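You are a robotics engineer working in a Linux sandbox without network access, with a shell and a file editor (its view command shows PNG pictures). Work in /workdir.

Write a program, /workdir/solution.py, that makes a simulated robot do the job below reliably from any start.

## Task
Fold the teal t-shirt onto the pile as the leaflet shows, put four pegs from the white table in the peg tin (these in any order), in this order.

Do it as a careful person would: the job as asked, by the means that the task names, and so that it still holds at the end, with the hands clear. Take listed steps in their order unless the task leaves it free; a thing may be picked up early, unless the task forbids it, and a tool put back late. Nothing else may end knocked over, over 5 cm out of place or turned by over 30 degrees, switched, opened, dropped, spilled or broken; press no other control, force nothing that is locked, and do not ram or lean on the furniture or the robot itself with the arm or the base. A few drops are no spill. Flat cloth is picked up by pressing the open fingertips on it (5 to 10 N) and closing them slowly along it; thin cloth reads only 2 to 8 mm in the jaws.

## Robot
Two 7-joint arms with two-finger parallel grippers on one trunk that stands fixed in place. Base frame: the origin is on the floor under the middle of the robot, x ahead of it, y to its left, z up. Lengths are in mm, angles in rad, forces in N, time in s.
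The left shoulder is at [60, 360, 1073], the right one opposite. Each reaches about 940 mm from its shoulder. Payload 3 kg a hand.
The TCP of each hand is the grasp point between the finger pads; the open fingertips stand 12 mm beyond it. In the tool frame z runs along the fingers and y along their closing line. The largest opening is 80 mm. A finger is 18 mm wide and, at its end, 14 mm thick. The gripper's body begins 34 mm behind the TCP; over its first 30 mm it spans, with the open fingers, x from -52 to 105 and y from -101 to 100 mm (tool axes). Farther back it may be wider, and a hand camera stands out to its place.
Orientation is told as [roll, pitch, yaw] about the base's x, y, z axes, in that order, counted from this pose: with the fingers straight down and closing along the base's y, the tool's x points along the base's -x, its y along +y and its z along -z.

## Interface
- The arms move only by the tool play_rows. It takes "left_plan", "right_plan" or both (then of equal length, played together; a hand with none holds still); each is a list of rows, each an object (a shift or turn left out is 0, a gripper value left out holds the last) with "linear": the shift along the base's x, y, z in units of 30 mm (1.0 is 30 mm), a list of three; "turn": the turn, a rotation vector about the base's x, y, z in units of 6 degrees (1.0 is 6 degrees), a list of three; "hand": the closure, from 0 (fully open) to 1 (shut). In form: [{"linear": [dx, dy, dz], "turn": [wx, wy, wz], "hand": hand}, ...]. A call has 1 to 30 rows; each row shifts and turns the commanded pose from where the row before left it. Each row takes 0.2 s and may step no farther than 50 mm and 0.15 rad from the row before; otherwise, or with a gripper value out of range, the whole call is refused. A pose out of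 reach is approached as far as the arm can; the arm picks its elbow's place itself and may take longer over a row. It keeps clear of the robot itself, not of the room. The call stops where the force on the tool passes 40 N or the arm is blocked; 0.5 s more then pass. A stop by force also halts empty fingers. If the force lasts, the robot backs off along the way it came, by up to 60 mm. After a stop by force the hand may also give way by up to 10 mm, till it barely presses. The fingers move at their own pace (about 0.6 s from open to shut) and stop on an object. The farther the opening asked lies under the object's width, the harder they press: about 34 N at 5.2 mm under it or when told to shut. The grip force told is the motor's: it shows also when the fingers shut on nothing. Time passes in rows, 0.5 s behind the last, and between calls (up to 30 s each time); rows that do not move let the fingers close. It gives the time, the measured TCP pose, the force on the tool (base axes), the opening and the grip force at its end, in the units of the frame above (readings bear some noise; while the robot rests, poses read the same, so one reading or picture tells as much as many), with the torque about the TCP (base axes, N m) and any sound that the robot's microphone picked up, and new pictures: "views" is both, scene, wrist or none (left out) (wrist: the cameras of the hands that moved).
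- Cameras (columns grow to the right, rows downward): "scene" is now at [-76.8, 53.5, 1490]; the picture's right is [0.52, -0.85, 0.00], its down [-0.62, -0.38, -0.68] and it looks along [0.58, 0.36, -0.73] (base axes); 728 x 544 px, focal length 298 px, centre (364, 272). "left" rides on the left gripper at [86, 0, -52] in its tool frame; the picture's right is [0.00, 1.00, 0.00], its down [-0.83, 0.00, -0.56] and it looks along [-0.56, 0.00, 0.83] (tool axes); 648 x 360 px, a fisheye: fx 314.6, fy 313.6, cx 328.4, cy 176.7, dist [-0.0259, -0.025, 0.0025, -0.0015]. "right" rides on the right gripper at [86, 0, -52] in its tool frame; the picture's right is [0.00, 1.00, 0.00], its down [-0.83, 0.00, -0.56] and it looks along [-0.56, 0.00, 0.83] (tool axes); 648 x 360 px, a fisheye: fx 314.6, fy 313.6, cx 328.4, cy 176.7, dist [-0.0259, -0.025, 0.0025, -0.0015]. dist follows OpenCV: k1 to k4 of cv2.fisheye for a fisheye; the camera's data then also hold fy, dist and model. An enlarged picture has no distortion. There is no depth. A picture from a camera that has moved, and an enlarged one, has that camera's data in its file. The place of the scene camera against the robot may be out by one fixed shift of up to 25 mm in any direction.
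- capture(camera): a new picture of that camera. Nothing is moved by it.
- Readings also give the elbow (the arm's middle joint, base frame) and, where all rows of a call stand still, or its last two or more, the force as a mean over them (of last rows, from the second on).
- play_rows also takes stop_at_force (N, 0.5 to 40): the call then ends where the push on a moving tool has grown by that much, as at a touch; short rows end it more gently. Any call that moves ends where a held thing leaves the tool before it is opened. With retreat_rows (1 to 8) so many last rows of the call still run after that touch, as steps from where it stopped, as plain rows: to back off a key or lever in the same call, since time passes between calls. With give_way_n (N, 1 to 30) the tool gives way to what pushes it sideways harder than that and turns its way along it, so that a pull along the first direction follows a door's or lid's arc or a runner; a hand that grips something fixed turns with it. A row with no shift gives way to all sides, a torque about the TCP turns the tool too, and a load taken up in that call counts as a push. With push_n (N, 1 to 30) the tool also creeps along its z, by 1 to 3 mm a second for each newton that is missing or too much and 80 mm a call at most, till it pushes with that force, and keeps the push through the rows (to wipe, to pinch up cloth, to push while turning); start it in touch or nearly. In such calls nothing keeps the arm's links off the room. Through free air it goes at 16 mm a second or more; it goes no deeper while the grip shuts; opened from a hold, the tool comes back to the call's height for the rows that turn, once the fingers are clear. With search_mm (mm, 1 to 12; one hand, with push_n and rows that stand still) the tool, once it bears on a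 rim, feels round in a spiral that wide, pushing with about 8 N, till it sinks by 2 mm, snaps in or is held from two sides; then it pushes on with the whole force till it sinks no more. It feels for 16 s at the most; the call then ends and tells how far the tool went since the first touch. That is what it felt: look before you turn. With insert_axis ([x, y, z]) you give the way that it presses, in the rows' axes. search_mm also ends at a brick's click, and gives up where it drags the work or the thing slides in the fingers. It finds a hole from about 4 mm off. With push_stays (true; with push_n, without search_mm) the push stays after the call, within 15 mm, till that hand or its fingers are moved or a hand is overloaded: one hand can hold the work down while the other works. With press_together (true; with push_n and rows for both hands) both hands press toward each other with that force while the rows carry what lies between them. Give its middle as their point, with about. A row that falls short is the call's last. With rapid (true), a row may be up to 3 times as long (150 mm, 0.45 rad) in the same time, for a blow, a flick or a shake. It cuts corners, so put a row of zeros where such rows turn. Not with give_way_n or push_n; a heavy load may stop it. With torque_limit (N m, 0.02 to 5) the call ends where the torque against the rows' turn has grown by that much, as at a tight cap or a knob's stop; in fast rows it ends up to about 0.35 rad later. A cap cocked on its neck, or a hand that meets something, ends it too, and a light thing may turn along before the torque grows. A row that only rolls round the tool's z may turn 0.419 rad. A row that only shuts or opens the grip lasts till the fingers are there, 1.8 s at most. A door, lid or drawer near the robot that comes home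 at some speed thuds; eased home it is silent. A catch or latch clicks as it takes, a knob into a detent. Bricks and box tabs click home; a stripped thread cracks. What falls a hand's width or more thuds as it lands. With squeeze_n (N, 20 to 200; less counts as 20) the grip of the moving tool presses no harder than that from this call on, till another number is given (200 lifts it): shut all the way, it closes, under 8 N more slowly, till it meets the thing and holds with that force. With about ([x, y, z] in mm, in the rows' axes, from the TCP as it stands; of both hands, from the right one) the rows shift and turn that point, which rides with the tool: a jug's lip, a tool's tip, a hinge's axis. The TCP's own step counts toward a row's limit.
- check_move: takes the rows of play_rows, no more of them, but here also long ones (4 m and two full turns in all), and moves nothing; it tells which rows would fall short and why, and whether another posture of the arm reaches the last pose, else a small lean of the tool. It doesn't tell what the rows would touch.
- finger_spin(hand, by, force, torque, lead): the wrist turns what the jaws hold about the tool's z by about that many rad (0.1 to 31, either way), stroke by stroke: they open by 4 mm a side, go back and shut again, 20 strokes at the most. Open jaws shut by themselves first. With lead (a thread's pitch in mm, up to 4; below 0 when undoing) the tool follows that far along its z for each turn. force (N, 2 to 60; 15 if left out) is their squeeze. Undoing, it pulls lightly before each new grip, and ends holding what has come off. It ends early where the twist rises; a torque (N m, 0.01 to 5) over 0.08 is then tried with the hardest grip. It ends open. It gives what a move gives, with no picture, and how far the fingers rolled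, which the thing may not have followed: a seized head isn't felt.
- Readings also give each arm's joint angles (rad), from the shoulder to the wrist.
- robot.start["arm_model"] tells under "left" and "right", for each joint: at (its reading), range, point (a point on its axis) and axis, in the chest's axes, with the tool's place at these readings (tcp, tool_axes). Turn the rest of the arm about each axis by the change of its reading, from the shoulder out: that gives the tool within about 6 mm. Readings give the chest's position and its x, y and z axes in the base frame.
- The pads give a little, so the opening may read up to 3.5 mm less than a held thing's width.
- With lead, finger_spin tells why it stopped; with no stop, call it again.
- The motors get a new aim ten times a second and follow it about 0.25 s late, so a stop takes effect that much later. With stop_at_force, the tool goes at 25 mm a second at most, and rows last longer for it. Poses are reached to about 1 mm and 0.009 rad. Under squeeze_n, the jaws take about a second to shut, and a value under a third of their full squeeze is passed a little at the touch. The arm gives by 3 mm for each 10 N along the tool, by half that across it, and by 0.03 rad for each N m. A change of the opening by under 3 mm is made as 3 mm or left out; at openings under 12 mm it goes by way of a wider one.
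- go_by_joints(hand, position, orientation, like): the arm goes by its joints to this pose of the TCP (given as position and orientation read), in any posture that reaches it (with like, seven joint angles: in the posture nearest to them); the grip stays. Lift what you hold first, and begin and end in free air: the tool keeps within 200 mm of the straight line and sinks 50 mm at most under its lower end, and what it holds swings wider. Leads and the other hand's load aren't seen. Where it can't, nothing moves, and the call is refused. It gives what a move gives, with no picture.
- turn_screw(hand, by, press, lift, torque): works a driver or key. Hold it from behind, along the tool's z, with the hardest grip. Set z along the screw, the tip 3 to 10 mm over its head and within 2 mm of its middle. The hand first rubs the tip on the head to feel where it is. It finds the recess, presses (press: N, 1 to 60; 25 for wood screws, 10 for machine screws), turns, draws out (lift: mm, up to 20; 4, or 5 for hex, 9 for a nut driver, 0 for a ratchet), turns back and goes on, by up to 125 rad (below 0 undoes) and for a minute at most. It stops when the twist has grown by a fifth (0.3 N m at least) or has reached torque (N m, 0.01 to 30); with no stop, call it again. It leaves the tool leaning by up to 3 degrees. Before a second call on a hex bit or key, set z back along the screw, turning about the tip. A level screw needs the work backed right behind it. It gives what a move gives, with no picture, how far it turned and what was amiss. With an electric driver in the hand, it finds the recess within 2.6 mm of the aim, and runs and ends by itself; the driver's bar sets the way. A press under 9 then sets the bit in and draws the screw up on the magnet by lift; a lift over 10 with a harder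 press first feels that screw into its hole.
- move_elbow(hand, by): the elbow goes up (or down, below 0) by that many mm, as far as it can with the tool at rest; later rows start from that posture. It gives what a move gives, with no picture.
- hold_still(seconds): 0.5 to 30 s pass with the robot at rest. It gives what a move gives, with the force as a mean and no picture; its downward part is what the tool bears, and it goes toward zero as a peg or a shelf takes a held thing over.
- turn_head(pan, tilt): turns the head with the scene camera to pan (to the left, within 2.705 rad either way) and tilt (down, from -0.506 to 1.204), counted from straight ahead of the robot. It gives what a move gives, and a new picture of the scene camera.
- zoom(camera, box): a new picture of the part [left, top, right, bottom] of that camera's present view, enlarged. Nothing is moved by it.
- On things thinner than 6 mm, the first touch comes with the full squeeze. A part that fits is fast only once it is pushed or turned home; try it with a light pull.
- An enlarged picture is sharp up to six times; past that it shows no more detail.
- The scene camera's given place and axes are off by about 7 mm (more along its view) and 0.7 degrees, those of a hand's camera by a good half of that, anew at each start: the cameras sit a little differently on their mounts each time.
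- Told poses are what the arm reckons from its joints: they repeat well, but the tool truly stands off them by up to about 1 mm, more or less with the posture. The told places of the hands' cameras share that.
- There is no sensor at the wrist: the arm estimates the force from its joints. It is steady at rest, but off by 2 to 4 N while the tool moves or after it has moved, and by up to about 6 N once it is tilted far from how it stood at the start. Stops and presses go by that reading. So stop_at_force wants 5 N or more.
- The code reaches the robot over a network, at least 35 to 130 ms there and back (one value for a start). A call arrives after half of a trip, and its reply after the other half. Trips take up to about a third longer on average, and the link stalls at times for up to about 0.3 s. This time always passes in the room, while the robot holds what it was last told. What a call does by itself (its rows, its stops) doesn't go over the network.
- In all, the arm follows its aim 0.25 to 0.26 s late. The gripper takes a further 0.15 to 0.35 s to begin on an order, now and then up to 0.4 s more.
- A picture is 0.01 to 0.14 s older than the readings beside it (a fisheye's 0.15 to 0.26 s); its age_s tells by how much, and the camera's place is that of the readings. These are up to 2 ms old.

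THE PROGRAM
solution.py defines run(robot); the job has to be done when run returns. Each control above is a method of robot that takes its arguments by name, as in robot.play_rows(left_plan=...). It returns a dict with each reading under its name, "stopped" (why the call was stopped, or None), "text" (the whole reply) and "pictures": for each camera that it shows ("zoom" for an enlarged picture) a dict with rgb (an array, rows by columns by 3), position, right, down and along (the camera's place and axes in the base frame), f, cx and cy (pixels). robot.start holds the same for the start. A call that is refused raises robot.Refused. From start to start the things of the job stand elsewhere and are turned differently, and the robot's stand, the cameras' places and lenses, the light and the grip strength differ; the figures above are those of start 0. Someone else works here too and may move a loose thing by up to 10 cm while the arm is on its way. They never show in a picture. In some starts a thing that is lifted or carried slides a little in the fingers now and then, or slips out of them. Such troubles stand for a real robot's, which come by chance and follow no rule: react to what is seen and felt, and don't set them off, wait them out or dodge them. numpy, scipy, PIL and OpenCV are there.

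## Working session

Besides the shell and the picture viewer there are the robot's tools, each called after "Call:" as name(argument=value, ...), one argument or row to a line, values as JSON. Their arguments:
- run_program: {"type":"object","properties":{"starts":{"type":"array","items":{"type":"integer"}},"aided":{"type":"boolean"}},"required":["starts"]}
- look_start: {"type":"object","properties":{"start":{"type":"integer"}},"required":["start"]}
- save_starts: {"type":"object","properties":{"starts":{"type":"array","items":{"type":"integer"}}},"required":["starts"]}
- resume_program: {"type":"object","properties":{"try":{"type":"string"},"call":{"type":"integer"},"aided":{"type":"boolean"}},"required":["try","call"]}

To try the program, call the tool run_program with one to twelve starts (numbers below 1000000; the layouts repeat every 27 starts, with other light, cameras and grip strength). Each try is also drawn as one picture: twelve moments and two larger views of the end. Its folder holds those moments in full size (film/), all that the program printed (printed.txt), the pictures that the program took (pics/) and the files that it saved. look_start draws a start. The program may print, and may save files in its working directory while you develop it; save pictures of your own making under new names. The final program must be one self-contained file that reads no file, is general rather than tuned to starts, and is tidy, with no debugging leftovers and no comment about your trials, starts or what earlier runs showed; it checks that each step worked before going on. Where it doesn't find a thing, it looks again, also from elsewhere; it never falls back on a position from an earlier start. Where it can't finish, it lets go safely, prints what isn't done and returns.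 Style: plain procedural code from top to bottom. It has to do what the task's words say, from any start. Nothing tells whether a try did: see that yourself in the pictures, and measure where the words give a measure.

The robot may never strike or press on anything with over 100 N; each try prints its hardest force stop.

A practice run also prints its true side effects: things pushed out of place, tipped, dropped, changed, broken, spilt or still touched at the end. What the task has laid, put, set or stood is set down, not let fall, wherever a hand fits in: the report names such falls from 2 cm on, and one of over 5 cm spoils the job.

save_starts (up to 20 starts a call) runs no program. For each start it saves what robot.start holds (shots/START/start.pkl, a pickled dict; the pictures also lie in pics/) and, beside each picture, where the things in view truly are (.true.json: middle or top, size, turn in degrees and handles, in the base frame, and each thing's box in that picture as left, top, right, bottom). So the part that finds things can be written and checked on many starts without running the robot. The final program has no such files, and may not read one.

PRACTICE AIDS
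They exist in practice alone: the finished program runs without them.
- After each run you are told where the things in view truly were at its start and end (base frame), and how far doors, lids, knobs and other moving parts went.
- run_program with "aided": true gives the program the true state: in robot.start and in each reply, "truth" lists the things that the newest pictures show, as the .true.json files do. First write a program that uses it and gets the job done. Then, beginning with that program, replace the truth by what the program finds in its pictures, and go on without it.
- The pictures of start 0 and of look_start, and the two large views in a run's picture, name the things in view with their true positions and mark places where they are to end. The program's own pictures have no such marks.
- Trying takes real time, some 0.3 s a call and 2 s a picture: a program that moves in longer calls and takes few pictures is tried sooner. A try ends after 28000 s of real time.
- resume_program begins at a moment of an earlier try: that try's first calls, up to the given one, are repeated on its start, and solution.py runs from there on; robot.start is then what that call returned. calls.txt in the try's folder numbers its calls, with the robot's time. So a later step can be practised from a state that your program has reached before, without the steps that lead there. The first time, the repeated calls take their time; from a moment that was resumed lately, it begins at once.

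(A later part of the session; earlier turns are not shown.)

```bash
cd /workdir/src; wc -l *.py; cat 00_head.py 10_motion.py
```

```text
   45 00_head.py
  156 10_motion.py
   74 20_vision.py
  113 30_calibrate.py
  175 40_survey.py
  145 50_pegs.py
   85 60_pile.py
  101 70_shirt.py
  218 75_spread.py
  205 80_fold.py
  138 85_stack.py
   30 89_run.py
   63 99_dev.py
 1548 total
"""Fold the teal t-shirt onto the pile as the leaflet shows, then put the four pegs in the tin.

Lengths are in mm and angles in degrees. A hand's pose is [x, y, z, yaw, lean x, lean y, opening]:
the lean is the way the fingers point off the vertical, as long as the angle.
"""
import cv2
import numpy as np
from scipy import ndimage
from scipy.optimize import least_squares, minimize
from scipy.spatial.transform import Rotation

TABLE = 740.0
TIP = 12.0
HANDS = ("left", "right")
SIDE = {"left": 1, "right": -1}
SHOULDER = {"left": np.array([60.0, 360.0]), "right": np.array([60.0, -360.0])}
REST_JOINTS = [-0.6, -0.5, 0.0, 2.5, 0.0, 1.0, -0.6]
WRIST_CAMERA = np.array([-86.0, 0.0, 52.0])
CAMERA_HOUSING = np.array([-93.4, 0.0, 66.9])
PAD = np.array([0.0, 45.8, -4.3])

PILE = (205.0, 172.0, 8.0)
FULL_PILE = (212.0, 178.0, 66.0)
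PILE_REACH = (114.0, 95.0)
PILE_TOP = TABLE + 42
TIN = (137.0, 117.0, 45.0)
PEG = (74.0, 13.0, 16.0)
PEG_CARRY = TABLE + 58

PATIENCE = 2400.0
HEM_BITE = 4.0
PAIR_GAP = 140.0
SHIRT_HALF = np.array([(0, 0), (0, 160), (260, 160), (249, 200), (333, 249), (381, 175), (428, 66), (444, 50), (431, 0)], float)
SHIRT_SIDE = np.concatenate([np.linspace(a, b, 24, endpoint=False) for a, b in zip(SHIRT_HALF, SHIRT_HALF[1:])])
SHIRT = np.r_[SHIRT_SIDE, SHIRT_SIDE[::-1] * [1, -1]]

MAP_STEP = 2.0
MAP = np.stack(np.meshgrid(np.arange(1200, 100, -MAP_STEP), np.arange(950, -950, -MAP_STEP), indexing="ij"), -1)

state = {}


class GiveUp(Exception):
    """A step that could not be done."""


# ---------------------------------------------------------------- geometry

def unit(v):
    return np.asarray(v, float) / (np.linalg.norm(v) + 1e-9)


def heading(degrees):
    return np.array([np.cos(np.radians(degrees)), np.sin(np.radians(degrees))])


def bearing(v):
    return float(np.degrees(np.arctan2(v[1], v[0])))


def wrap(degrees, period=360.0):
    return (degrees + period / 2) % period - period / 2


def leftward(v):
    return np.array([-v[1], v[0]])


def distance(a, b):
    return float(np.linalg.norm(np.asarray(a[:2]) - np.asarray(b[:2])))


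# ---------------------------------------------------------------- moving the arms

def call(control, **arguments):
    """Use one control of the robot and keep its readings."""
    reply = getattr(state["robot"], control)(**arguments)
    state["readings"].update(reply)
    return reply


def reading(hand, name):
    return np.array(state["readings"][hand + "_" + name], float)


def has_time(for_seconds=0):
    return state["readings"]["time"] + for_seconds < PATIENCE


def turn_of(pose):
    return Rotation.from_rotvec([pose[5], -pose[4], 0], degrees=True) * Rotation.from_euler("z", pose[3], degrees=True)


def pose_now(hand):
    """The measured pose, with the yaw counted within the wrist's range."""
    place = reading(hand, "position")
    turn = Rotation.from_euler("xyz", reading(hand, "orientation"))
    fingers = turn.apply([0, 0, -1])
    lean = unit(fingers[:2]) * np.degrees(np.arctan2(np.hypot(*fingers[:2]), -fingers[2]))
    yaw = bearing((turn_of([0, 0, 0, 0, *lean]).inv() * turn).apply([1, 0, 0]))
    middle = bearing(place[:2] - SHOULDER[hand]) - 45 * SIDE[hand]
    return np.array([*place, middle + wrap(yaw - middle), *lean, state["opening"][hand]])


def wrist_distance(hand, place, lean):
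    """How far the wrist is from the shoulder with the fingers leaning outward by that angle."""
    cos, sin = heading(lean)
    return np.hypot(distance(place, SHOULDER[hand]) - 207 * sin - 88 * cos, place[2] + 207 * cos - 88 * sin - 1073)


def reaches(hand, xy, lean=0, z=TABLE + TIP):
    return wrist_distance(hand, [xy[0], xy[1], z], lean) < 708 and distance(xy, SHOULDER[hand]) > 270


def in_reach(hand, xy, nearest=330, farthest=785):
    """Which of these places on the table a hand gets to with ease."""
    gap = np.linalg.norm(np.asarray(xy) - SHOULDER[hand], axis=-1)
    return (gap > nearest) & (gap < farthest)


def both_reach(xy, aside, lean=0):
    """Whether each hand reaches a place that far to its own side of this one."""
    return all(reaches(hand, [xy[0], xy[1] + aside * SIDE[hand]], lean) for hand in HANDS)


def easy_yaw(hand, xy, yaw, period=180.0, then=0.0):
    """The yaw, of those a period apart, that keeps the wrist in its range now and after a further turn."""
    middle = bearing(np.asarray(xy[:2]) - SHOULDER[hand]) - (25 if period < 360 else 45) * SIDE[hand] - then / 2
    return middle + wrap(yaw - middle, period)


def at(xy, z, yaw=np.nan, lean=(0.0, 0.0), opening=np.nan):
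    """A waypoint; a yaw or opening that is left out stays as it is."""
    return np.array([xy[0], xy[1], z, yaw, lean[0], lean[1], opening], float)


def with_reach(hand, pose):
    """The pose, leaned outward as far as the distance asks, and kept within the wrist's ranges."""
    outward = unit(pose[:2] - SHOULDER[hand])
    lean = pose[4:6] @ outward
    needed = next((a for a in np.arange(lean, 45) if wrist_distance(hand, pose, a) < 706), max(lean, 45))
    needed = min(needed, 13 + 0.072 * (distance(pose, SHOULDER[hand]) - 300) + 0.08 * (pose[2] - 760))
    middle = bearing(outward) - 45 * SIDE[hand]
    return np.r_[pose[:3], np.clip(pose[3], middle - 158, middle + 158), pose[4:6] + (needed - lean) * outward, pose[6]]


def move(ways, step=45.0, **options):
    """Take the hands through their waypoints together. Tells whether they got to the end."""
    paths = {}
    for hand, way in ways.items():
        paths[hand] = [pose_now(hand)]
        for pose in way:
            paths[hand].append(with_reach(hand, np.where(np.isnan(pose), paths[hand][-1], pose)))
    legs = [np.diff(path, axis=0) for path in paths.values()]
    counts = np.max([np.maximum(np.linalg.norm(d[:, :3], axis=1) / step, np.linalg.norm(d[:, 3:6], axis=1) / 8)
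                     for d in legs], axis=0)
    counts = np.maximum(1, np.ceil(counts - 1e-6)).astype(int)
    plans = {}
    for hand, path in paths.items():
        poses = [path[0]]
        for a, b, count in zip(path, path[1:], counts):
            poses += [np.r_[a[:6] + (b - a)[:6] * (i + 1) / count, b[6]] for i in range(count)]
        plans[hand] = [{"linear": ((b - a)[:3] / 30).tolist(),
                        "turn": ((turn_of(b) * turn_of(a).inv()).as_rotvec(degrees=True) / 6).tolist(),
                        "hand": float(1 - b[6] / 80)} for a, b in zip(poses, poses[1:])]
    for first in range(0, counts.sum(), 30):
        reply = call("play_rows", **{hand + "_plan": plan[first:first + 30] for hand, plan in plans.items()}, **options)
        for hand, plan in plans.items():
            state["opening"][hand] = 80 * (1 - plan[first:first + 30][-1]["hand"])
        if reply["stopped"] or any("out of reach" in key for key in reply):
            return False
    return True


def set_jaws(hands, opening, **options):
    call("play_rows", **{hand + "_plan": [{"hand": 1 - opening / 80}] for hand in hands}, **options)
    state["opening"].update({hand: opening for hand in hands})


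def raised(hand, z):
    """The waypoint straight above the hand."""
    pose = pose_now(hand)
    pose[2] = max(pose[2], z)
    return pose


def rest_pose(hand):
    return at([390, 600 * SIDE[hand]], 1100, 0)


def park(*hands):
    """Lift the hands, swing them out of the scene camera's view, and set the elbows upright again."""
    hands = [hand for hand in hands if distance(pose_now(hand), rest_pose(hand)) > 5]
    if hands:
        move({hand: [raised(hand, 900), rest_pose(hand)] for hand in hands})
    for hand in hands:
        if np.abs(reading(hand, "joint angles") - REST_JOINTS).max() > 0.3:
            try:
                call("go_by_joints", hand=hand, position=rest_pose(hand)[:3].tolist(), orientation=[0, 0, 0], like=REST_JOINTS)
            except state["robot"].Refused:
                call("move_elbow", hand=hand, by=200)
```

```bash
cd /workdir/src; cat 60_pile.py 85_stack.py 89_run.py
```

```text
# ---------------------------------------------------------------- sliding the pile

def pusher(middle, direction, back, yaw):
    """The right hand's pose against a side of the pile, as low as its body lets it go over the pile's edge."""
    lean = 20 * state["loaded"] * heading(direction)
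    pose = with_reach("right", at(middle - back * heading(direction), TABLE + 17 - 2 * state["loaded"], yaw, lean, 80))
    cos, sin = heading(max(0.0, -pose[4:6] @ heading(direction)))
    pose[2] = max(pose[2], PILE_TOP + 3 - 34 * cos + 52 * sin)
    return pose


def push_pile(side, goal, goal_angle):
    """Push a side of the pile with both open fingers; side is the push's direction, counted from the collar's."""
    middle, direction = state["pile"]["middle"], state["pile"]["angle"] + side
    slant = np.clip(wrap(bearing(goal - middle) - direction), -14, 14)
    shift = (goal - middle) @ heading(direction) / heading(slant)[0] * heading(direction + slant)
    turn = np.clip(wrap(goal_angle - state["pile"]["angle"]), *np.linalg.norm(shift) / np.array([-9, 9]))
    back, gap = PILE_REACH[side % 180 // 90] + 7 + 5 * state["loaded"], 20 + 10 * state["loaded"]
    leans = state["loaded"] or not reaches("right", middle - (back + gap) * heading(direction))
    yaw = easy_yaw("right", middle, direction, 360 if leans else 180, turn)
    start = pusher(middle, direction, back + gap, yaw)
    move({"right": [raised("right", 900), at(start, 900, yaw, opening=80), np.r_[start[:2], TABLE + 80, start[3:]]]})
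    if move({"right": [start]}, stop_at_force=12):
        move({"right": [pusher(middle + share * shift, direction + share * turn, back, yaw + share * turn)
                        for share in np.linspace(0, 1, 6)]}, step=10)
    last = pose_now("right")
    last[:3] += [*-gap * heading(direction + turn), 10]
    move({"right": [last, np.r_[last[:2], TABLE + 90, last[3:]], at(last, 900)]}, step=30)
    park("right")


def find_full_pile():
    """Find the pile with the teal shirt on it, near where it was."""
    pile = state["pile"]
    picture, xy = scene_photo(pile["middle"], 360, PILE_TOP), grid(pile["middle"], 420, 2.0)
    seen = colours(picture, xy, TABLE + FULL_PILE[2] / 2)
    parts = blobs(closed(opened((seen["teal"] | seen["yellow"] | seen["red"]) & ~on_map(state["leaflet"], xy), 1), 2), 5000)
    if not parts:
        raise GiveUp("the pile is not in view")
    found = fit_box(picture, xy[max(parts, key=lambda part: np.sum(part & seen["teal"]))], TABLE + FULL_PILE[2] / 2, FULL_PILE)
    return dict(found, angle=pile["angle"] + wrap(found["angle"] - pile["angle"], 90))


def look_at_pile():
    near = state["pile"]["middle"]
    found = find_full_pile() if state["loaded"] else find_pile(scene_photo(near, 330), near)
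    state["pile"] = found or locate("pile", "yellow", find_pile, survey()[0])


def slide_pile(goal, goal_angle, tolerance):
    """Bring the pile to a place by pushes on its sides, looking after each. Gives how far from it it ends."""
    look_at_pile()
    for _ in range(10):
        pile = state["pile"]
        if distance(pile["middle"], goal) < tolerance:
            break
        lengths = {side: (goal - pile["middle"]) @ heading(pile["angle"] + side) for side in (180, 270, 90, 0)}
        side = next(side for side in lengths if lengths[side] > max(0.6 * tolerance, 0.27 * max(lengths.values())))
        push_pile(side, goal, goal_angle)
        look_at_pile()
        log('PILE', side, state['pile']['middle'], state['pile']['angle'], [(t['centre'], t['yaw']) for n in ('yellow', 'red') for t in truth('folded %s t-shirt' % n)])
    return distance(state["pile"]["middle"], goal)


def dock_for(packet):
    """The nearest place and angle for the pile at which both hands reach over it, beside the folded shirt,
    and how far to the left the shirt has to go for that."""
    pile = state["pile"]
    places = sorted(grid([620, -260], 260, 10).reshape(-1, 2), key=lambda xy: distance(xy, pile["middle"]))
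    for aside in range(0, 280, 30):
        for place in places:
            angle = np.clip(5, pile["angle"], pile["angle"] + distance(place, pile["middle"]) / 13)
            axes = np.array([heading(angle), heading(angle + 90)])
            corners = place + np.array([(1, 1), (1, -1), (-1, 1), (-1, -1)]) * PILE_REACH @ axes
            if (distance(place + [145, PAIR_GAP / 2] @ axes, SHOULDER["left"]) < 872
                    and corners[:, 1].max() < packet[1] + aside - 185 and usable(corners).all()):
                return place, angle, aside
    raise GiveUp("there is no place for the pile within reach of both hands")


def pile_area():
    """The part of the map over which the pile and the hand that pushes it may pass."""
    ends = np.array([state["home"]["middle"], dock_for(state["hem"])[0]])
    return np.all((MAP > ends.min(0) - 190) & (MAP < ends.max(0) + 190), -1)


# ---------------------------------------------------------------- laying the folded shirt on the pile

def on_pile(along, across=0.0):
    return state["pile"]["middle"] + along * heading(state["pile"]["angle"]) + across * heading(state["pile"]["angle"] + 90)


def bring_pile(way):
    """Slide the pile to where both hands reach over it, and the folded shirt aside if it is in the way."""
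    for _ in range(3):
        middle = MAP[look_at_shirt()].mean(0)
        place, angle, aside = dock_for(middle)
        log('dock', place, angle, aside)
        if not aside:
            break
        slide_shirt(middle, way, TABLE + 20, [0, aside + 10])
    return slide_pile(place, angle, 15) < 35


def turn_onto_pile(way):
    """Lift the folded shirt by its collar end and draw it over the pile's near edge, so that it lies there collar up."""
    def on_table_at(along, z, lean=0):
        return {hand: close_pair(end + (along + edges[hand]) * heading(way), TABLE + z, way, lean)[hand] for hand in HANDS}

    def over_pile(along, z, lean=0, gap=PAIR_GAP):
        return {hand: close_pair(on_pile(along - edges[hand] + np.mean([*edges.values()])), PILE_TOP + z,
                                 state["pile"]["angle"], lean, 17, gap)[hand] for hand in HANDS}

    mask = look_at_shirt()
    end = end_of(mask, way + 180, PAIR_GAP / 2)
    points = (MAP[mask] - end) @ np.array([heading(way), heading(way + 90)]).T
    edges = {hand: max(-15, points[np.abs(points[:, 1] - 75 * SIDE[hand]) < 3, 0].min(initial=12)) for hand in HANDS}
    log('edges', edges, 'length', points[:, 0].max())
    note(np.zeros(1, bool), 0, pts=[end + (edges[h] + d) * heading(way) + SIDE[h] * 70 * heading(way + 90) for h in HANDS for d in (23 - 27, 23 + 27)], centre=end + [100, 0], half=170)
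    if not take_end([on_table_at(depth, 15, 5) for depth in (23, 27, 31)], way, 54):
        return False
    lift = [on_table_at(along, z) for along, z in ((35, 70), (85, 190), (110, 300))]
    if not move_pair(lift + [over_pile(-150, 255)], 35):
        return False
    hanging()
    if not move_pair([over_pile(-150, 155), over_pile(-100, 135), over_pile(-20, 95), over_pile(53, 42, -12)], 30):
        return False
    set_jaws(HANDS, 54)
    move({hand: [over_pile(along, z)[hand] for along, z in ((53, 35), (103, 35), (133, 55))] for hand in HANDS}, step=10)
    move({hand: [over_pile(133, z, 0, 240)[hand] for z in (130, 220)] for hand in HANDS}, step=30)
    park("left")
    pat_collar()
    return True


def pat_collar():
    """Press down the tucks that the fingers have left at the collar."""
    for place in (on_pile(88, 55), on_pile(72), on_pile(88, -55)):
        yaw = easy_yaw("right", place, state["pile"]["angle"])
        move({"right": [raised("right", 860), at(place, 860, yaw, opening=30), at(place, PILE_TOP + 50)]})
        move({"right": [at(place, PILE_TOP + 22)]}, step=8)
    park("right")


def look_over_pile():
    """The places that the shirt and its flower cover, counted along and across the pile from its middle, and the share
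    of the chest that is creased. The hand's camera looks from above two opposite corners, straight down every side."""
    pile, places = state["pile"], grid([0, 0], 200, 1.0)
    xy, chest = on_pile(places[..., :1], places[..., 1:]), np.all(np.abs(places - [32, 0]) < [40, 70], -1)
    (teal, light), creased = np.zeros((2, *chest.shape), bool), 0.0
    for sign in (-1, 1):
        corner = on_pile(*np.multiply(sign, PILE_REACH))
        yaw = easy_yaw("right", corner, pile["angle"] + 90 + 90 * sign, 360)
        move({"right": [raised("right", 1000), viewpoint(corner, PILE_TOP + 320, yaw)]})
        seen = colours(photo("right"), xy, PILE_TOP + 18)
        half = (sign * (places / PILE_REACH).sum(-1) >= 0) & on_table(xy, -25)
        teal |= seen["teal"] & half
        light |= (seen["light"] > 1.35 * np.median(seen["light"][chest])) & half
        shade = np.log(cv2.GaussianBlur(seen["light"], (0, 0), 0.7))
        creased += np.mean(cv2.morphologyEx(shade, cv2.MORPH_BLACKHAT, np.ones((15, 1), np.uint8))[chest] > 0.2) / 2
        state.setdefault('views', {})[sign] = top_view(state['photo'], xy, PILE_TOP + 18) * half[..., None]
    park("right")
    teal = largest(opened(teal, 2))
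    flower = largest(opened(light & ~teal & hull(np.argwhere(teal), teal.shape), 4))
    shirt = ndimage.binary_fill_holes(closed(teal | flower, 4))
    note_pile(shirt)
    return places[shirt], places[flower], creased


def misfit_on_pile():
    """How far the shirt is from the pile's size and edges and from being square and smooth, as a share of what is allowed."""
    points, flower, creased = look_over_pile()
    if len(points) < 20000 or len(flower) < 500:
        return np.inf
    sides = []
    for way in (0, 90, 180, 270):
        out, along = points @ heading(way), points @ heading(way + 90)
        sides.append([out[np.abs(along - place) < 3].max(initial=0) for place in np.linspace(*np.percentile(along, [6, 94]), 25)])
    reach = np.percentile(sides, 85, axis=1)
    edges, bulges = reach - np.tile(PILE_REACH, 2), np.max(sides, axis=1) - reach
    askew = abs(flower[:, 1].mean() - points[:, 1].mean())
    bare = 1 - len(points) / np.prod(reach[:2] + reach[2:])
    log('ONPILE edges', edges, 'bulges', bulges, 'askew', askew, 'bare', 100 * bare, 'creased', 100 * creased)
    return max(np.abs(edges).max() / 19, np.abs(edges[:2] + edges[2:]).max() / 22, bulges.max() / 10, askew / 15, bare / 0.09, creased / 0.05)


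def take_off_pile():
    """Carry whatever of the shirt lies on the pile back to the work place."""
    for _ in range(3):
        park(*HANDS)
        mask = shirt_mask(scene_photo(state["pile"]["middle"], 260, PILE_TOP), PILE_TOP + 12)
        points = MAP[opened(mask, 8) & within(MAP, state["pile"], PILE, -10)]
        state["loaded"] = len(points) > 0
        if not state["loaded"]:
            return
        place = points[np.argmin(np.linalg.norm(points - points.mean(0), axis=1))]
        move({"right": [at(place, 920, easy_yaw("right", place, 0))]})
        if pinch({"right": at(place, PILE_TOP + 16, pose_now("right")[3])}, 40):
            goal = [edge_at(state["hem"][1]) + 190, state["hem"][1] + 50]
            move({"right": [raised("right", 1260), at(goal, 1260), at(goal, 830)]}, step=40)
        let_go("right")
    raise GiveUp("it could not be taken off the pile again")


def shirt_onto_pile():
    """Fold the shirt onto the pile and slide the pile back to its place; a shirt that does not lie true is folded afresh."""
    choose_work_place()
    home = state["home"]
    for allowed in (1.0, 1.15, 1.3, 1.3, np.inf):
        way = fold()
        state["loaded"] = bring_pile(way) and turn_onto_pile(way)
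        put_down()
        misfit = misfit_on_pile() if state["loaded"] else np.inf
        log('MISFIT', 100 * misfit)
        if not state["loaded"] or (misfit > allowed and has_time(400)):
            take_off_pile()
        if slide_pile(home["middle"], home["angle"], 20) > 40:
            raise GiveUp("the pile could not be slid back to its place")
        if state["loaded"]:
            break
    if misfit > 1.3:
        raise GiveUp("it does not lie true on the pile")


# ---------------------------------------------------------------- the job

def look_around():
    """Get to know the cameras, the table and the things on it."""
    calibrate()
    seen = survey()[0]
    state["pile"] = state["home"] = locate("pile", "yellow", find_pile, seen)
    state["tin"] = locate("tin", "red", find_tin, seen)


def run(robot):
    state.clear()
    state.update(robot=robot, readings=dict(robot.start), opening=dict.fromkeys(HANDS, 80.0), white={}, steps=[], loaded=False,
                 mounts={camera: np.zeros(6) for camera in ("scene", *HANDS)})
    setup(robot)
    try:
        look_around()
    except (GiveUp, robot.Refused) as trouble:
        print("Neither the shirt nor the pegs are done: %s." % trouble)
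        return
    for step, name in ((shirt_onto_pile, "The shirt is not folded onto the pile"), (pegs_into_tin, "The pegs are not all in the tin")):
        try:
            step()
        except (GiveUp, robot.Refused) as trouble:
            print("%s: %s." % (name, trouble))
            put_down()
        after(step)
    park(*HANDS)
```

```bash
cd /workdir/src; cat 70_shirt.py 80_fold.py
```

```text
# ---------------------------------------------------------------- seeing the shirt

def shirt_mask(picture, z=TABLE + 3):
    """The part of the table's map that the shirt covers; what hangs over the edge is counted as if it lay flat."""
    over = np.maximum(0, (state["edge"] - MAP) @ state["inward"] - 10) * (picture["camera"] == "scene")
    seen = colours(picture, MAP + 0.6 * over[..., None] * state["inward"], z - 0.85 * over)
    teal = opened(seen["teal"] & ~state["leaflet"] & ~on_table(MAP, 620), 1)
    flower = gap_to(closed(opened(seen["cream"], 2) & on_table(MAP) & (gap_to(teal) < 40), 14)) < 6
    parts = blobs(closed(teal | flower, 1), 300)
    parts = [part for part in parts if np.count_nonzero(part & teal) > 0.5 * np.count_nonzero(part)]
    state["peg_gap"] = gap_to(opened(seen["brown"], 1) & usable(MAP) & (gap_to(flower) > 10))
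    state["flower"] = flower
    return ndimage.binary_fill_holes(parts[0]) if parts else np.zeros_like(teal)


def look_at_shirt(hands=HANDS):
    """The shirt's mask from the scene camera, with these hands out of the way; else it is sought from above."""
    park(*hands)
    rough = MAP[shirt_mask(photo("scene"))]
    if not len(rough) and hands == HANDS:
        rough = np.concatenate([MAP[shirt_mask(picture)] for picture in views_from_above()])
    if len(rough):
        mask = shirt_mask(scene_photo((rough.min(0) + rough.max(0)) / 2, np.ptp(rough, axis=0).max() / 2 + 50))
        if mask.any():
            return mask
    raise GiveUp("the shirt is not in view")


def laid(shape, points):
    """Where points of the shirt's pattern lie for a shape: [x, y, collar's direction]."""
    return shape[:2] + (np.asarray(points, float) - [225, 0]) @ [heading(shape[2]), heading(shape[2] + 90)]


def fit_flat(mask):
    """The flat shape with its collar toward the robot that holds the mask, and the share of it that is bare."""
    middle = MAP[mask].mean(0)
    xy = grid(middle, 330, 2)
    seen, top = on_map(mask, xy), on_table(xy, -10)

    def misfit(shape):
        corners = ((xy[0, 0] - laid(shape, SHIRT))[:, ::-1] * 8).astype(np.int32)
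        pattern = cv2.fillPoly(np.zeros(seen.shape, np.uint8), [corners], 1, shift=4) > 0
        return np.sum(top * ((pattern & ~seen) + 2 * (seen & ~pattern))) / np.count_nonzero(pattern)

    start = np.r_[middle, 180]
    fit = minimize(misfit, start, method="Nelder-Mead", options={"initial_simplex": start + np.eye(4, 3) * 8})
    return fit.x, fit.fun


def straight_hem(mask):
    """The corners, each with its outward direction, of the nearest square end that is as wide as the hem."""
    outline = max(cv2.findContours(opened(mask, 3).astype(np.uint8), cv2.RETR_EXTERNAL, cv2.CHAIN_APPROX_NONE)[0], key=len)
    columns, rows = cv2.approxPolyDP(outline, 6 / MAP_STEP, True)[:, 0].T
    inside = [(along, depth) for along in range(-125, 126, 25) for depth in (18, 50, 90)]
    outside = [(along, -26) for along in range(-150, 151, 25)] + [(along, depth) for along in (-185, 185) for depth in (0, 45, 90)]
    found = []
    for a in MAP[rows, columns]:
        for b in MAP[rows, columns]:
            axes = np.array([unit(b - a), leftward(unit(b - a))])
            if (275 < distance(a, b) < 335 and on_map(mask, (a + b) / 2 + inside @ axes).all()
                    and not on_map(mask, (a + b) / 2 + outside @ axes).any()):
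                found.append((a[0] + b[0] - 4 * distance(a, b), [(a, unit([-1, -1] @ axes)), (b, unit([1, -1] @ axes))]))
    return min(found, key=lambda end: end[0])[1] if found else None


def in_pattern(shape, mask):
    """The mask's points counted from the flat shape's hem toward its collar, and from its middle line."""
    return (MAP[mask] - shape[:2]) @ np.array([heading(shape[2]), heading(shape[2] + 90)]).T + [225, 0]


def best_bite(hand, mask, near, outward, yaw, window, inset):
    """The place near a corner, farthest in its outward direction, at which both fingertips come down on cloth."""
    xy = grid(near, window, 2.0).reshape(-1, 2)
    fits = (np.linalg.norm(xy - near, axis=1) < window) & (on_map(state["peg_gap"], xy) > 32) & on_table(xy, 12)
    fits &= in_reach(hand, xy, 280, 845) & ~within(xy, state["tin"], TIN, 28) & ~within(xy, state["pile"], PILE, 28)
    for offset in np.array([(0, 0), (1, 0), (-1, 0), (0, 1), (0, -1)]) * inset:
        fits &= on_map(mask, xy + offset @ [heading(yaw), heading(yaw + 90)])
    return xy[fits][np.argmax(xy[fits] @ outward)] if fits.any() else None


def flower_shows(x, y, z):
    """Whether the flower faces the robot on the shirt that hangs by its hem from this place."""
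    patch = grid([z - 300, y], 70, 2.0)
    picture = scene_photo([x, y], 220, z - 280)
    seen = colours(picture, np.stack([np.full(patch.shape[:2], x), patch[..., 1]], -1), patch[..., 0])
    return np.mean(seen["cream"] | seen["brown"] | seen["red"]) > 0.06


def free_tips(mask):
    """Of a shirt laid out by two corners: the tip that hung lowest and the corner farther from it, with their outward directions."""
    points = MAP[opened(mask, 4)]
    if len(points) * MAP_STEP ** 2 < 70000:
        return None
    held = np.array([points[np.argmax(points @ heading(way))] for way in (50, -50)])
    lengths = np.linalg.norm(points[:, None] - held, axis=2)
    tip = points[np.argmax(lengths.sum(1))]
    corner = max(held, key=lambda place: distance(place, tip))
    if not on_table(tip, -10):
        return None
    return [(tip, unit(unit(tip - held[0]) + unit(tip - held[1]))), (corner, unit(corner - points.mean(0)))]

# ---------------------------------------------------------------- smoothing and folding the shirt

def on_side(shape, hand, points):
    """Where points of the pattern lie on that hand's side of the flat shirt."""
    return laid(shape, np.array(points) * [1, -SIDE[hand]])


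def brush_sleeve(hand, shape):
    """Hold the shirt down with the other hand and brush a sleeve outward with the open fingertips."""
    other = HANDS[hand == "left"]
    start, end = on_side(shape, hand, [(330, 110), (275, 275)])
    hold, way = on_side(shape, other, (290, 90)), bearing(end - start)
    end = next((place for place in np.linspace(end, start, 20) if on_map(state["clear"], place) > 42), start)
    yaws = easy_yaw(hand, start, way + 180, 360), -90 * SIDE[other]
    ways = {hand: [at(start, z, yaws[0], opening=50) for z in (860, TABLE + 40, TABLE + 18)],
            other: [at(hold, z, yaws[1], opening=50) for z in (860, TABLE + 30, TABLE + TIP + 1)]}
    move({name: [raised(name, 860)] + poses[:2] for name, poses in ways.items()})
    move({name: poses[2:] for name, poses in ways.items()}, step=8)
    move({hand: [at(end, TABLE + 18)]}, step=15)
    move({name: [raised(name, 860)] for name in HANDS})


def brush_hem(shape):
    """Brush the hem outward with both hands, in case a strip of it lies folded back."""
    def over(hand, along, z):
        end = on_side(shape, hand, (-15, 124))
        far = not reaches(hand, end)
        yaw = bearing(end - SHOULDER[hand]) if far else wrap(shape[2] - 180)
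        return at(on_side(shape, hand, (along, 124)), TABLE + z + 3 * far, yaw, opening=52)

    move({hand: [raised(hand, 860), over(hand, 75, 120), over(hand, 75, 40), over(hand, 65, 20)] for hand in HANDS})
    move({hand: [over(hand, along, 20) for along in (35, 10, -15)] for hand in HANDS}, step=12)
    move({hand: [raised(hand, 860)] for hand in HANDS})


def smooth():
    """Brush the hem and the sleeves flat. Gives the shirt's shape if it then lies open and face down."""
    for attempt in range(4):
        mask = look_at_shirt()
        shape, bare = fit_flat(mask)
        sleeve = [(265, 190), (290, 205), (315, 225), (335, 225), (350, 200)]
        rolled = [hand for hand in HANDS if not on_map(mask, on_side(shape, hand, sleeve)).all()]
        note(mask, shape, 100 * bare, ''.join(h[0] for h in rolled), hemline(shape, mask))
        if bare > 0.17 or np.count_nonzero(state["flower"] & mask) > 500:
            return None
        if attempt == 0 and bare > 0.045:
            brush_hem(shape)
        elif rolled and attempt < 3:
            for hand in rolled:
                brush_sleeve(hand, shape)
        else:
            body = laid(shape, [(along, across) for along in (18, 120, 240) for across in (-140, 0, 140)])
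            return shape if bare < 0.1 and on_map(mask, body).all() else None


def arc(start, end, height, count=8):
    """Poses that carry a flap over from one pose to another."""
    poses = []
    for angle in np.linspace(0, np.pi, count + 1)[1:]:
        pose = start + (end - start) * (1 - np.cos(angle)) / 2
        pose[2] += height * np.sin(angle)
        poses.append(pose)
    return poses


def turn_in(hand, shape, point, outward, short, drop):
    """Take the corner of the shirt near a point of the pattern and lay it over the side's fold line."""
    corner, farther = on_side(shape, hand, [point, np.add(point, outward)])
    across = heading(shape[2] - 90 * SIDE[hand])
    if not take_corner(hand, corner, unit(farther - corner), shape[2] - 180, 10, 110):
        return False
    start = pose_now(hand)
    reach, along = (start[:2] - shape[:2]) @ across, (start[:2] - shape[:2]) @ heading(shape[2]) + 225
    end = at(on_side(shape, hand, (along if 18 < along < 120 else point[0], 180 - reach + short)), TABLE + drop, start[3], opening=0)
    log('flap', reach - 90, along)
    held = move({hand: arc(start, end, 0.6 * (reach - 90))}, step=20) and holds_cloth(hand)
    set_jaws([hand], 26)
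    move({hand: [at(end[:2] - 15 * across, end[2] + 25), at(end, 880)]}, step=25)
    return held


def side_lines(shape, mask):
    """How far the shirt reaches from its middle line to the right hand's side and to the left, from hem to shoulder."""
    points = in_pattern(shape, mask)
    bands = [points[np.abs(points[:, 0] - along) < 15, 1] for along in range(30, 400, 30)]
    return {hand: np.array([(-SIDE[hand] * band).max(initial=0) for band in bands]) for hand in HANDS}


def fold_sides(shape):
    """Fold the wearer's left side and sleeve in, then the right. Tells whether an even strip is left."""
    for hand in ("right", "left"):
        hem, sleeve = ((12, 145), (-0.6, 1), 8, 32), ((330, 225), (0.4, 1), 2, 40)
        turn_in(hand, shape, *hem)
        for attempt in range(4):
            mask = look_at_shirt()
            lines = side_lines(shape, mask)
            note(mask, shape, lines[hand][::2].astype(int))
            if attempt == 3 or lines[hand].max() < 115:
                break
            turn_in(hand, shape, *(sleeve if lines[hand][7:].max() > 150 else hem))
        if lines[hand].max() > 125:
            return False
    width = lines["left"] + lines["right"]
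    log('width', width.astype(int))
    return 145 < width.min() and width.max() < 204


def close_pair(middle, z, way, lean=0.0, apart=12.0, gap=PAIR_GAP, toe=0.0):
    """Poses for both hands side by side, leaning forward by that angle, and apart to clear each other.
    Toed forward by an angle, they reach farther with the fingertips still level."""
    yaws = {hand: way - (90 - toe) * SIDE[hand] for hand in HANDS}
    return {hand: at(middle + SIDE[hand] * gap / 2 * heading(way + 90), z, yaw,
                     lean * heading(way) + (apart + 0.4 * toe) * heading(yaw)) for hand, yaw in yaws.items()}


def end_of(mask, way, aside=55):
    """The middle of the folded shirt's end that faces this way, with its edge read that far to either side."""
    axes = np.array([heading(way), heading(way + 90)])
    points = MAP[mask] @ axes.T
    across = np.percentile(points[np.abs(points[:, 0] - points[:, 0].max() + 50) < 20, 1], [0.5, 99.5]).mean()
    ends = [points[np.abs(points[:, 1] - across - offset) < 6, 0].max(initial=-np.inf) for offset in (-aside, aside)]
    return np.array([max(min(ends), points[:, 0].max() - 30), across]) @ axes


def bring_together(place, way):
    """Bring both hands over a place, ready to go down side by side."""
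    move({hand: [raised(hand, 900), pose] for hand, pose in close_pair(place, 900, way, gap=240).items()})
    move({hand: [pose] for hand, pose in close_pair(place, 850, way).items()}, step=15)


def slide_shirt(place, way, z, shift):
    """Press the open fingertips of both hands on the shirt and slide it over the table."""
    def over(share, height):
        poses = close_pair(place + share * np.asarray(shift), z + height, way)
        return {hand: [np.r_[pose[:6], 32]] for hand, pose in poses.items()}

    bring_together(place, way)
    move(over(0, 30), step=30)
    if move(over(0, 0), step=6, stop_at_force=25):
        move(over(1, 0), step=10)
    move({hand: [raised(hand, 880)] for hand in HANDS}, step=30)


def take_end(bites, way, opening):
    """Pinch an end of the folded shirt with both hands side by side, in the first of these pairs of poses that gives a hold."""
    for poses in bites:
        bring_together((poses["left"][:2] + poses["right"][:2]) / 2, way)
        if pinch(poses, opening):
            return True
        let_go(*HANDS, opening=opening)
    return False


def draw_within_reach(way, toe):
    """Slide the strip toward the robot till both hands can pinch its hem, clear of the leaflet. Gives the hem's middle."""
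    def free(place):
        sides = place + np.outer([-90, 90], heading(way + 90))
        return both_reach(place - 16 * heading(way), PAIR_GAP / 2, 5 + toe / 2) and on_map(state["leaflet_gap"], sides).min() > 42 - toe / 2

    for _ in range(3):
        hem = end_of(look_at_shirt(), way)
        too_far = next((back for back in range(0, 200, 5) if free(hem - back * heading(way))), 200)
        if too_far == 0:
            break
        log('slide back', too_far, hem)
        place = hem - (hem[0] - edge_at(hem[1]) - too_far - 50) * heading(way)
        slide_shirt(place, way, TABLE + 16, -(too_far + 8) * heading(way))
    return hem


def fold_hem(way):
    """Fold the hem up to the collar, first lifting it high enough to draw the collar well onto the table."""
    toe = 30 * (edge_at(state["hem"][1]) > 460)
    along, hem = heading(way), draw_within_reach(way, toe)
    if not take_end([close_pair(hem - depth * along, TABLE + 14, way, toe=toe) for depth in (16, 24, 30)], way, 28):
        return False
    overhang = edge_at(hem[1]) - (hem - 444 * along)[0]
    height = np.clip(85 + overhang / 0.85, 70, 260)
    if not move_pair([close_pair(hem, TABLE + z, way, 15 - toe / 3, toe=toe) for z in (60, height)], 25):
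        return False
    mask = shirt_mask(scene_photo(hem - 260 * along, 240))
    collar = end_of(mask, way + 180) if mask.any() else hem - 444 * along
    note(mask, 0, overhang, collar[0] - edge_at(collar[1]), pts=[collar])
    starts = close_pair(collar + 428 * along, TABLE + 29, way, toe=toe)
    ends = close_pair(collar + 48 * along, TABLE + 50, way, 20 - toe / 2, toe=toe)
    arcs = [dict(zip(HANDS, poses)) for poses in zip(*(arc(starts[hand], ends[hand], 135, 10) for hand in HANDS))]
    held = move_pair([poses for poses in arcs if (hem - poses["left"][:2]) @ along > 40], 25)
    let_go(*HANDS, opening=34)
    mask = look_at_shirt()
    points = MAP[mask] @ np.array([along, leftward(along)]).T
    length, width = np.ptp(np.percentile(points, [1, 99], axis=0), axis=0)
    note(mask, 0, length, width, MAP[mask][:, 0].min() - edge_at(hem[1]))
    return held and 195 < length < 255 and 150 < width < 205


def fold():
    """Spread the shirt and fold it, afresh if a step goes wrong. Gives the direction from its collar to its fold."""
    while has_time():
        clear_pegs(work_area() | pile_area())
        shape = smooth() if spread() else None
        if shape is not None and fold_sides(shape) and fold_hem(wrap(shape[2] - 180)):
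            return wrap(shape[2] - 180)
        put_down()
    raise GiveUp("it would not lie flat for folding")
```

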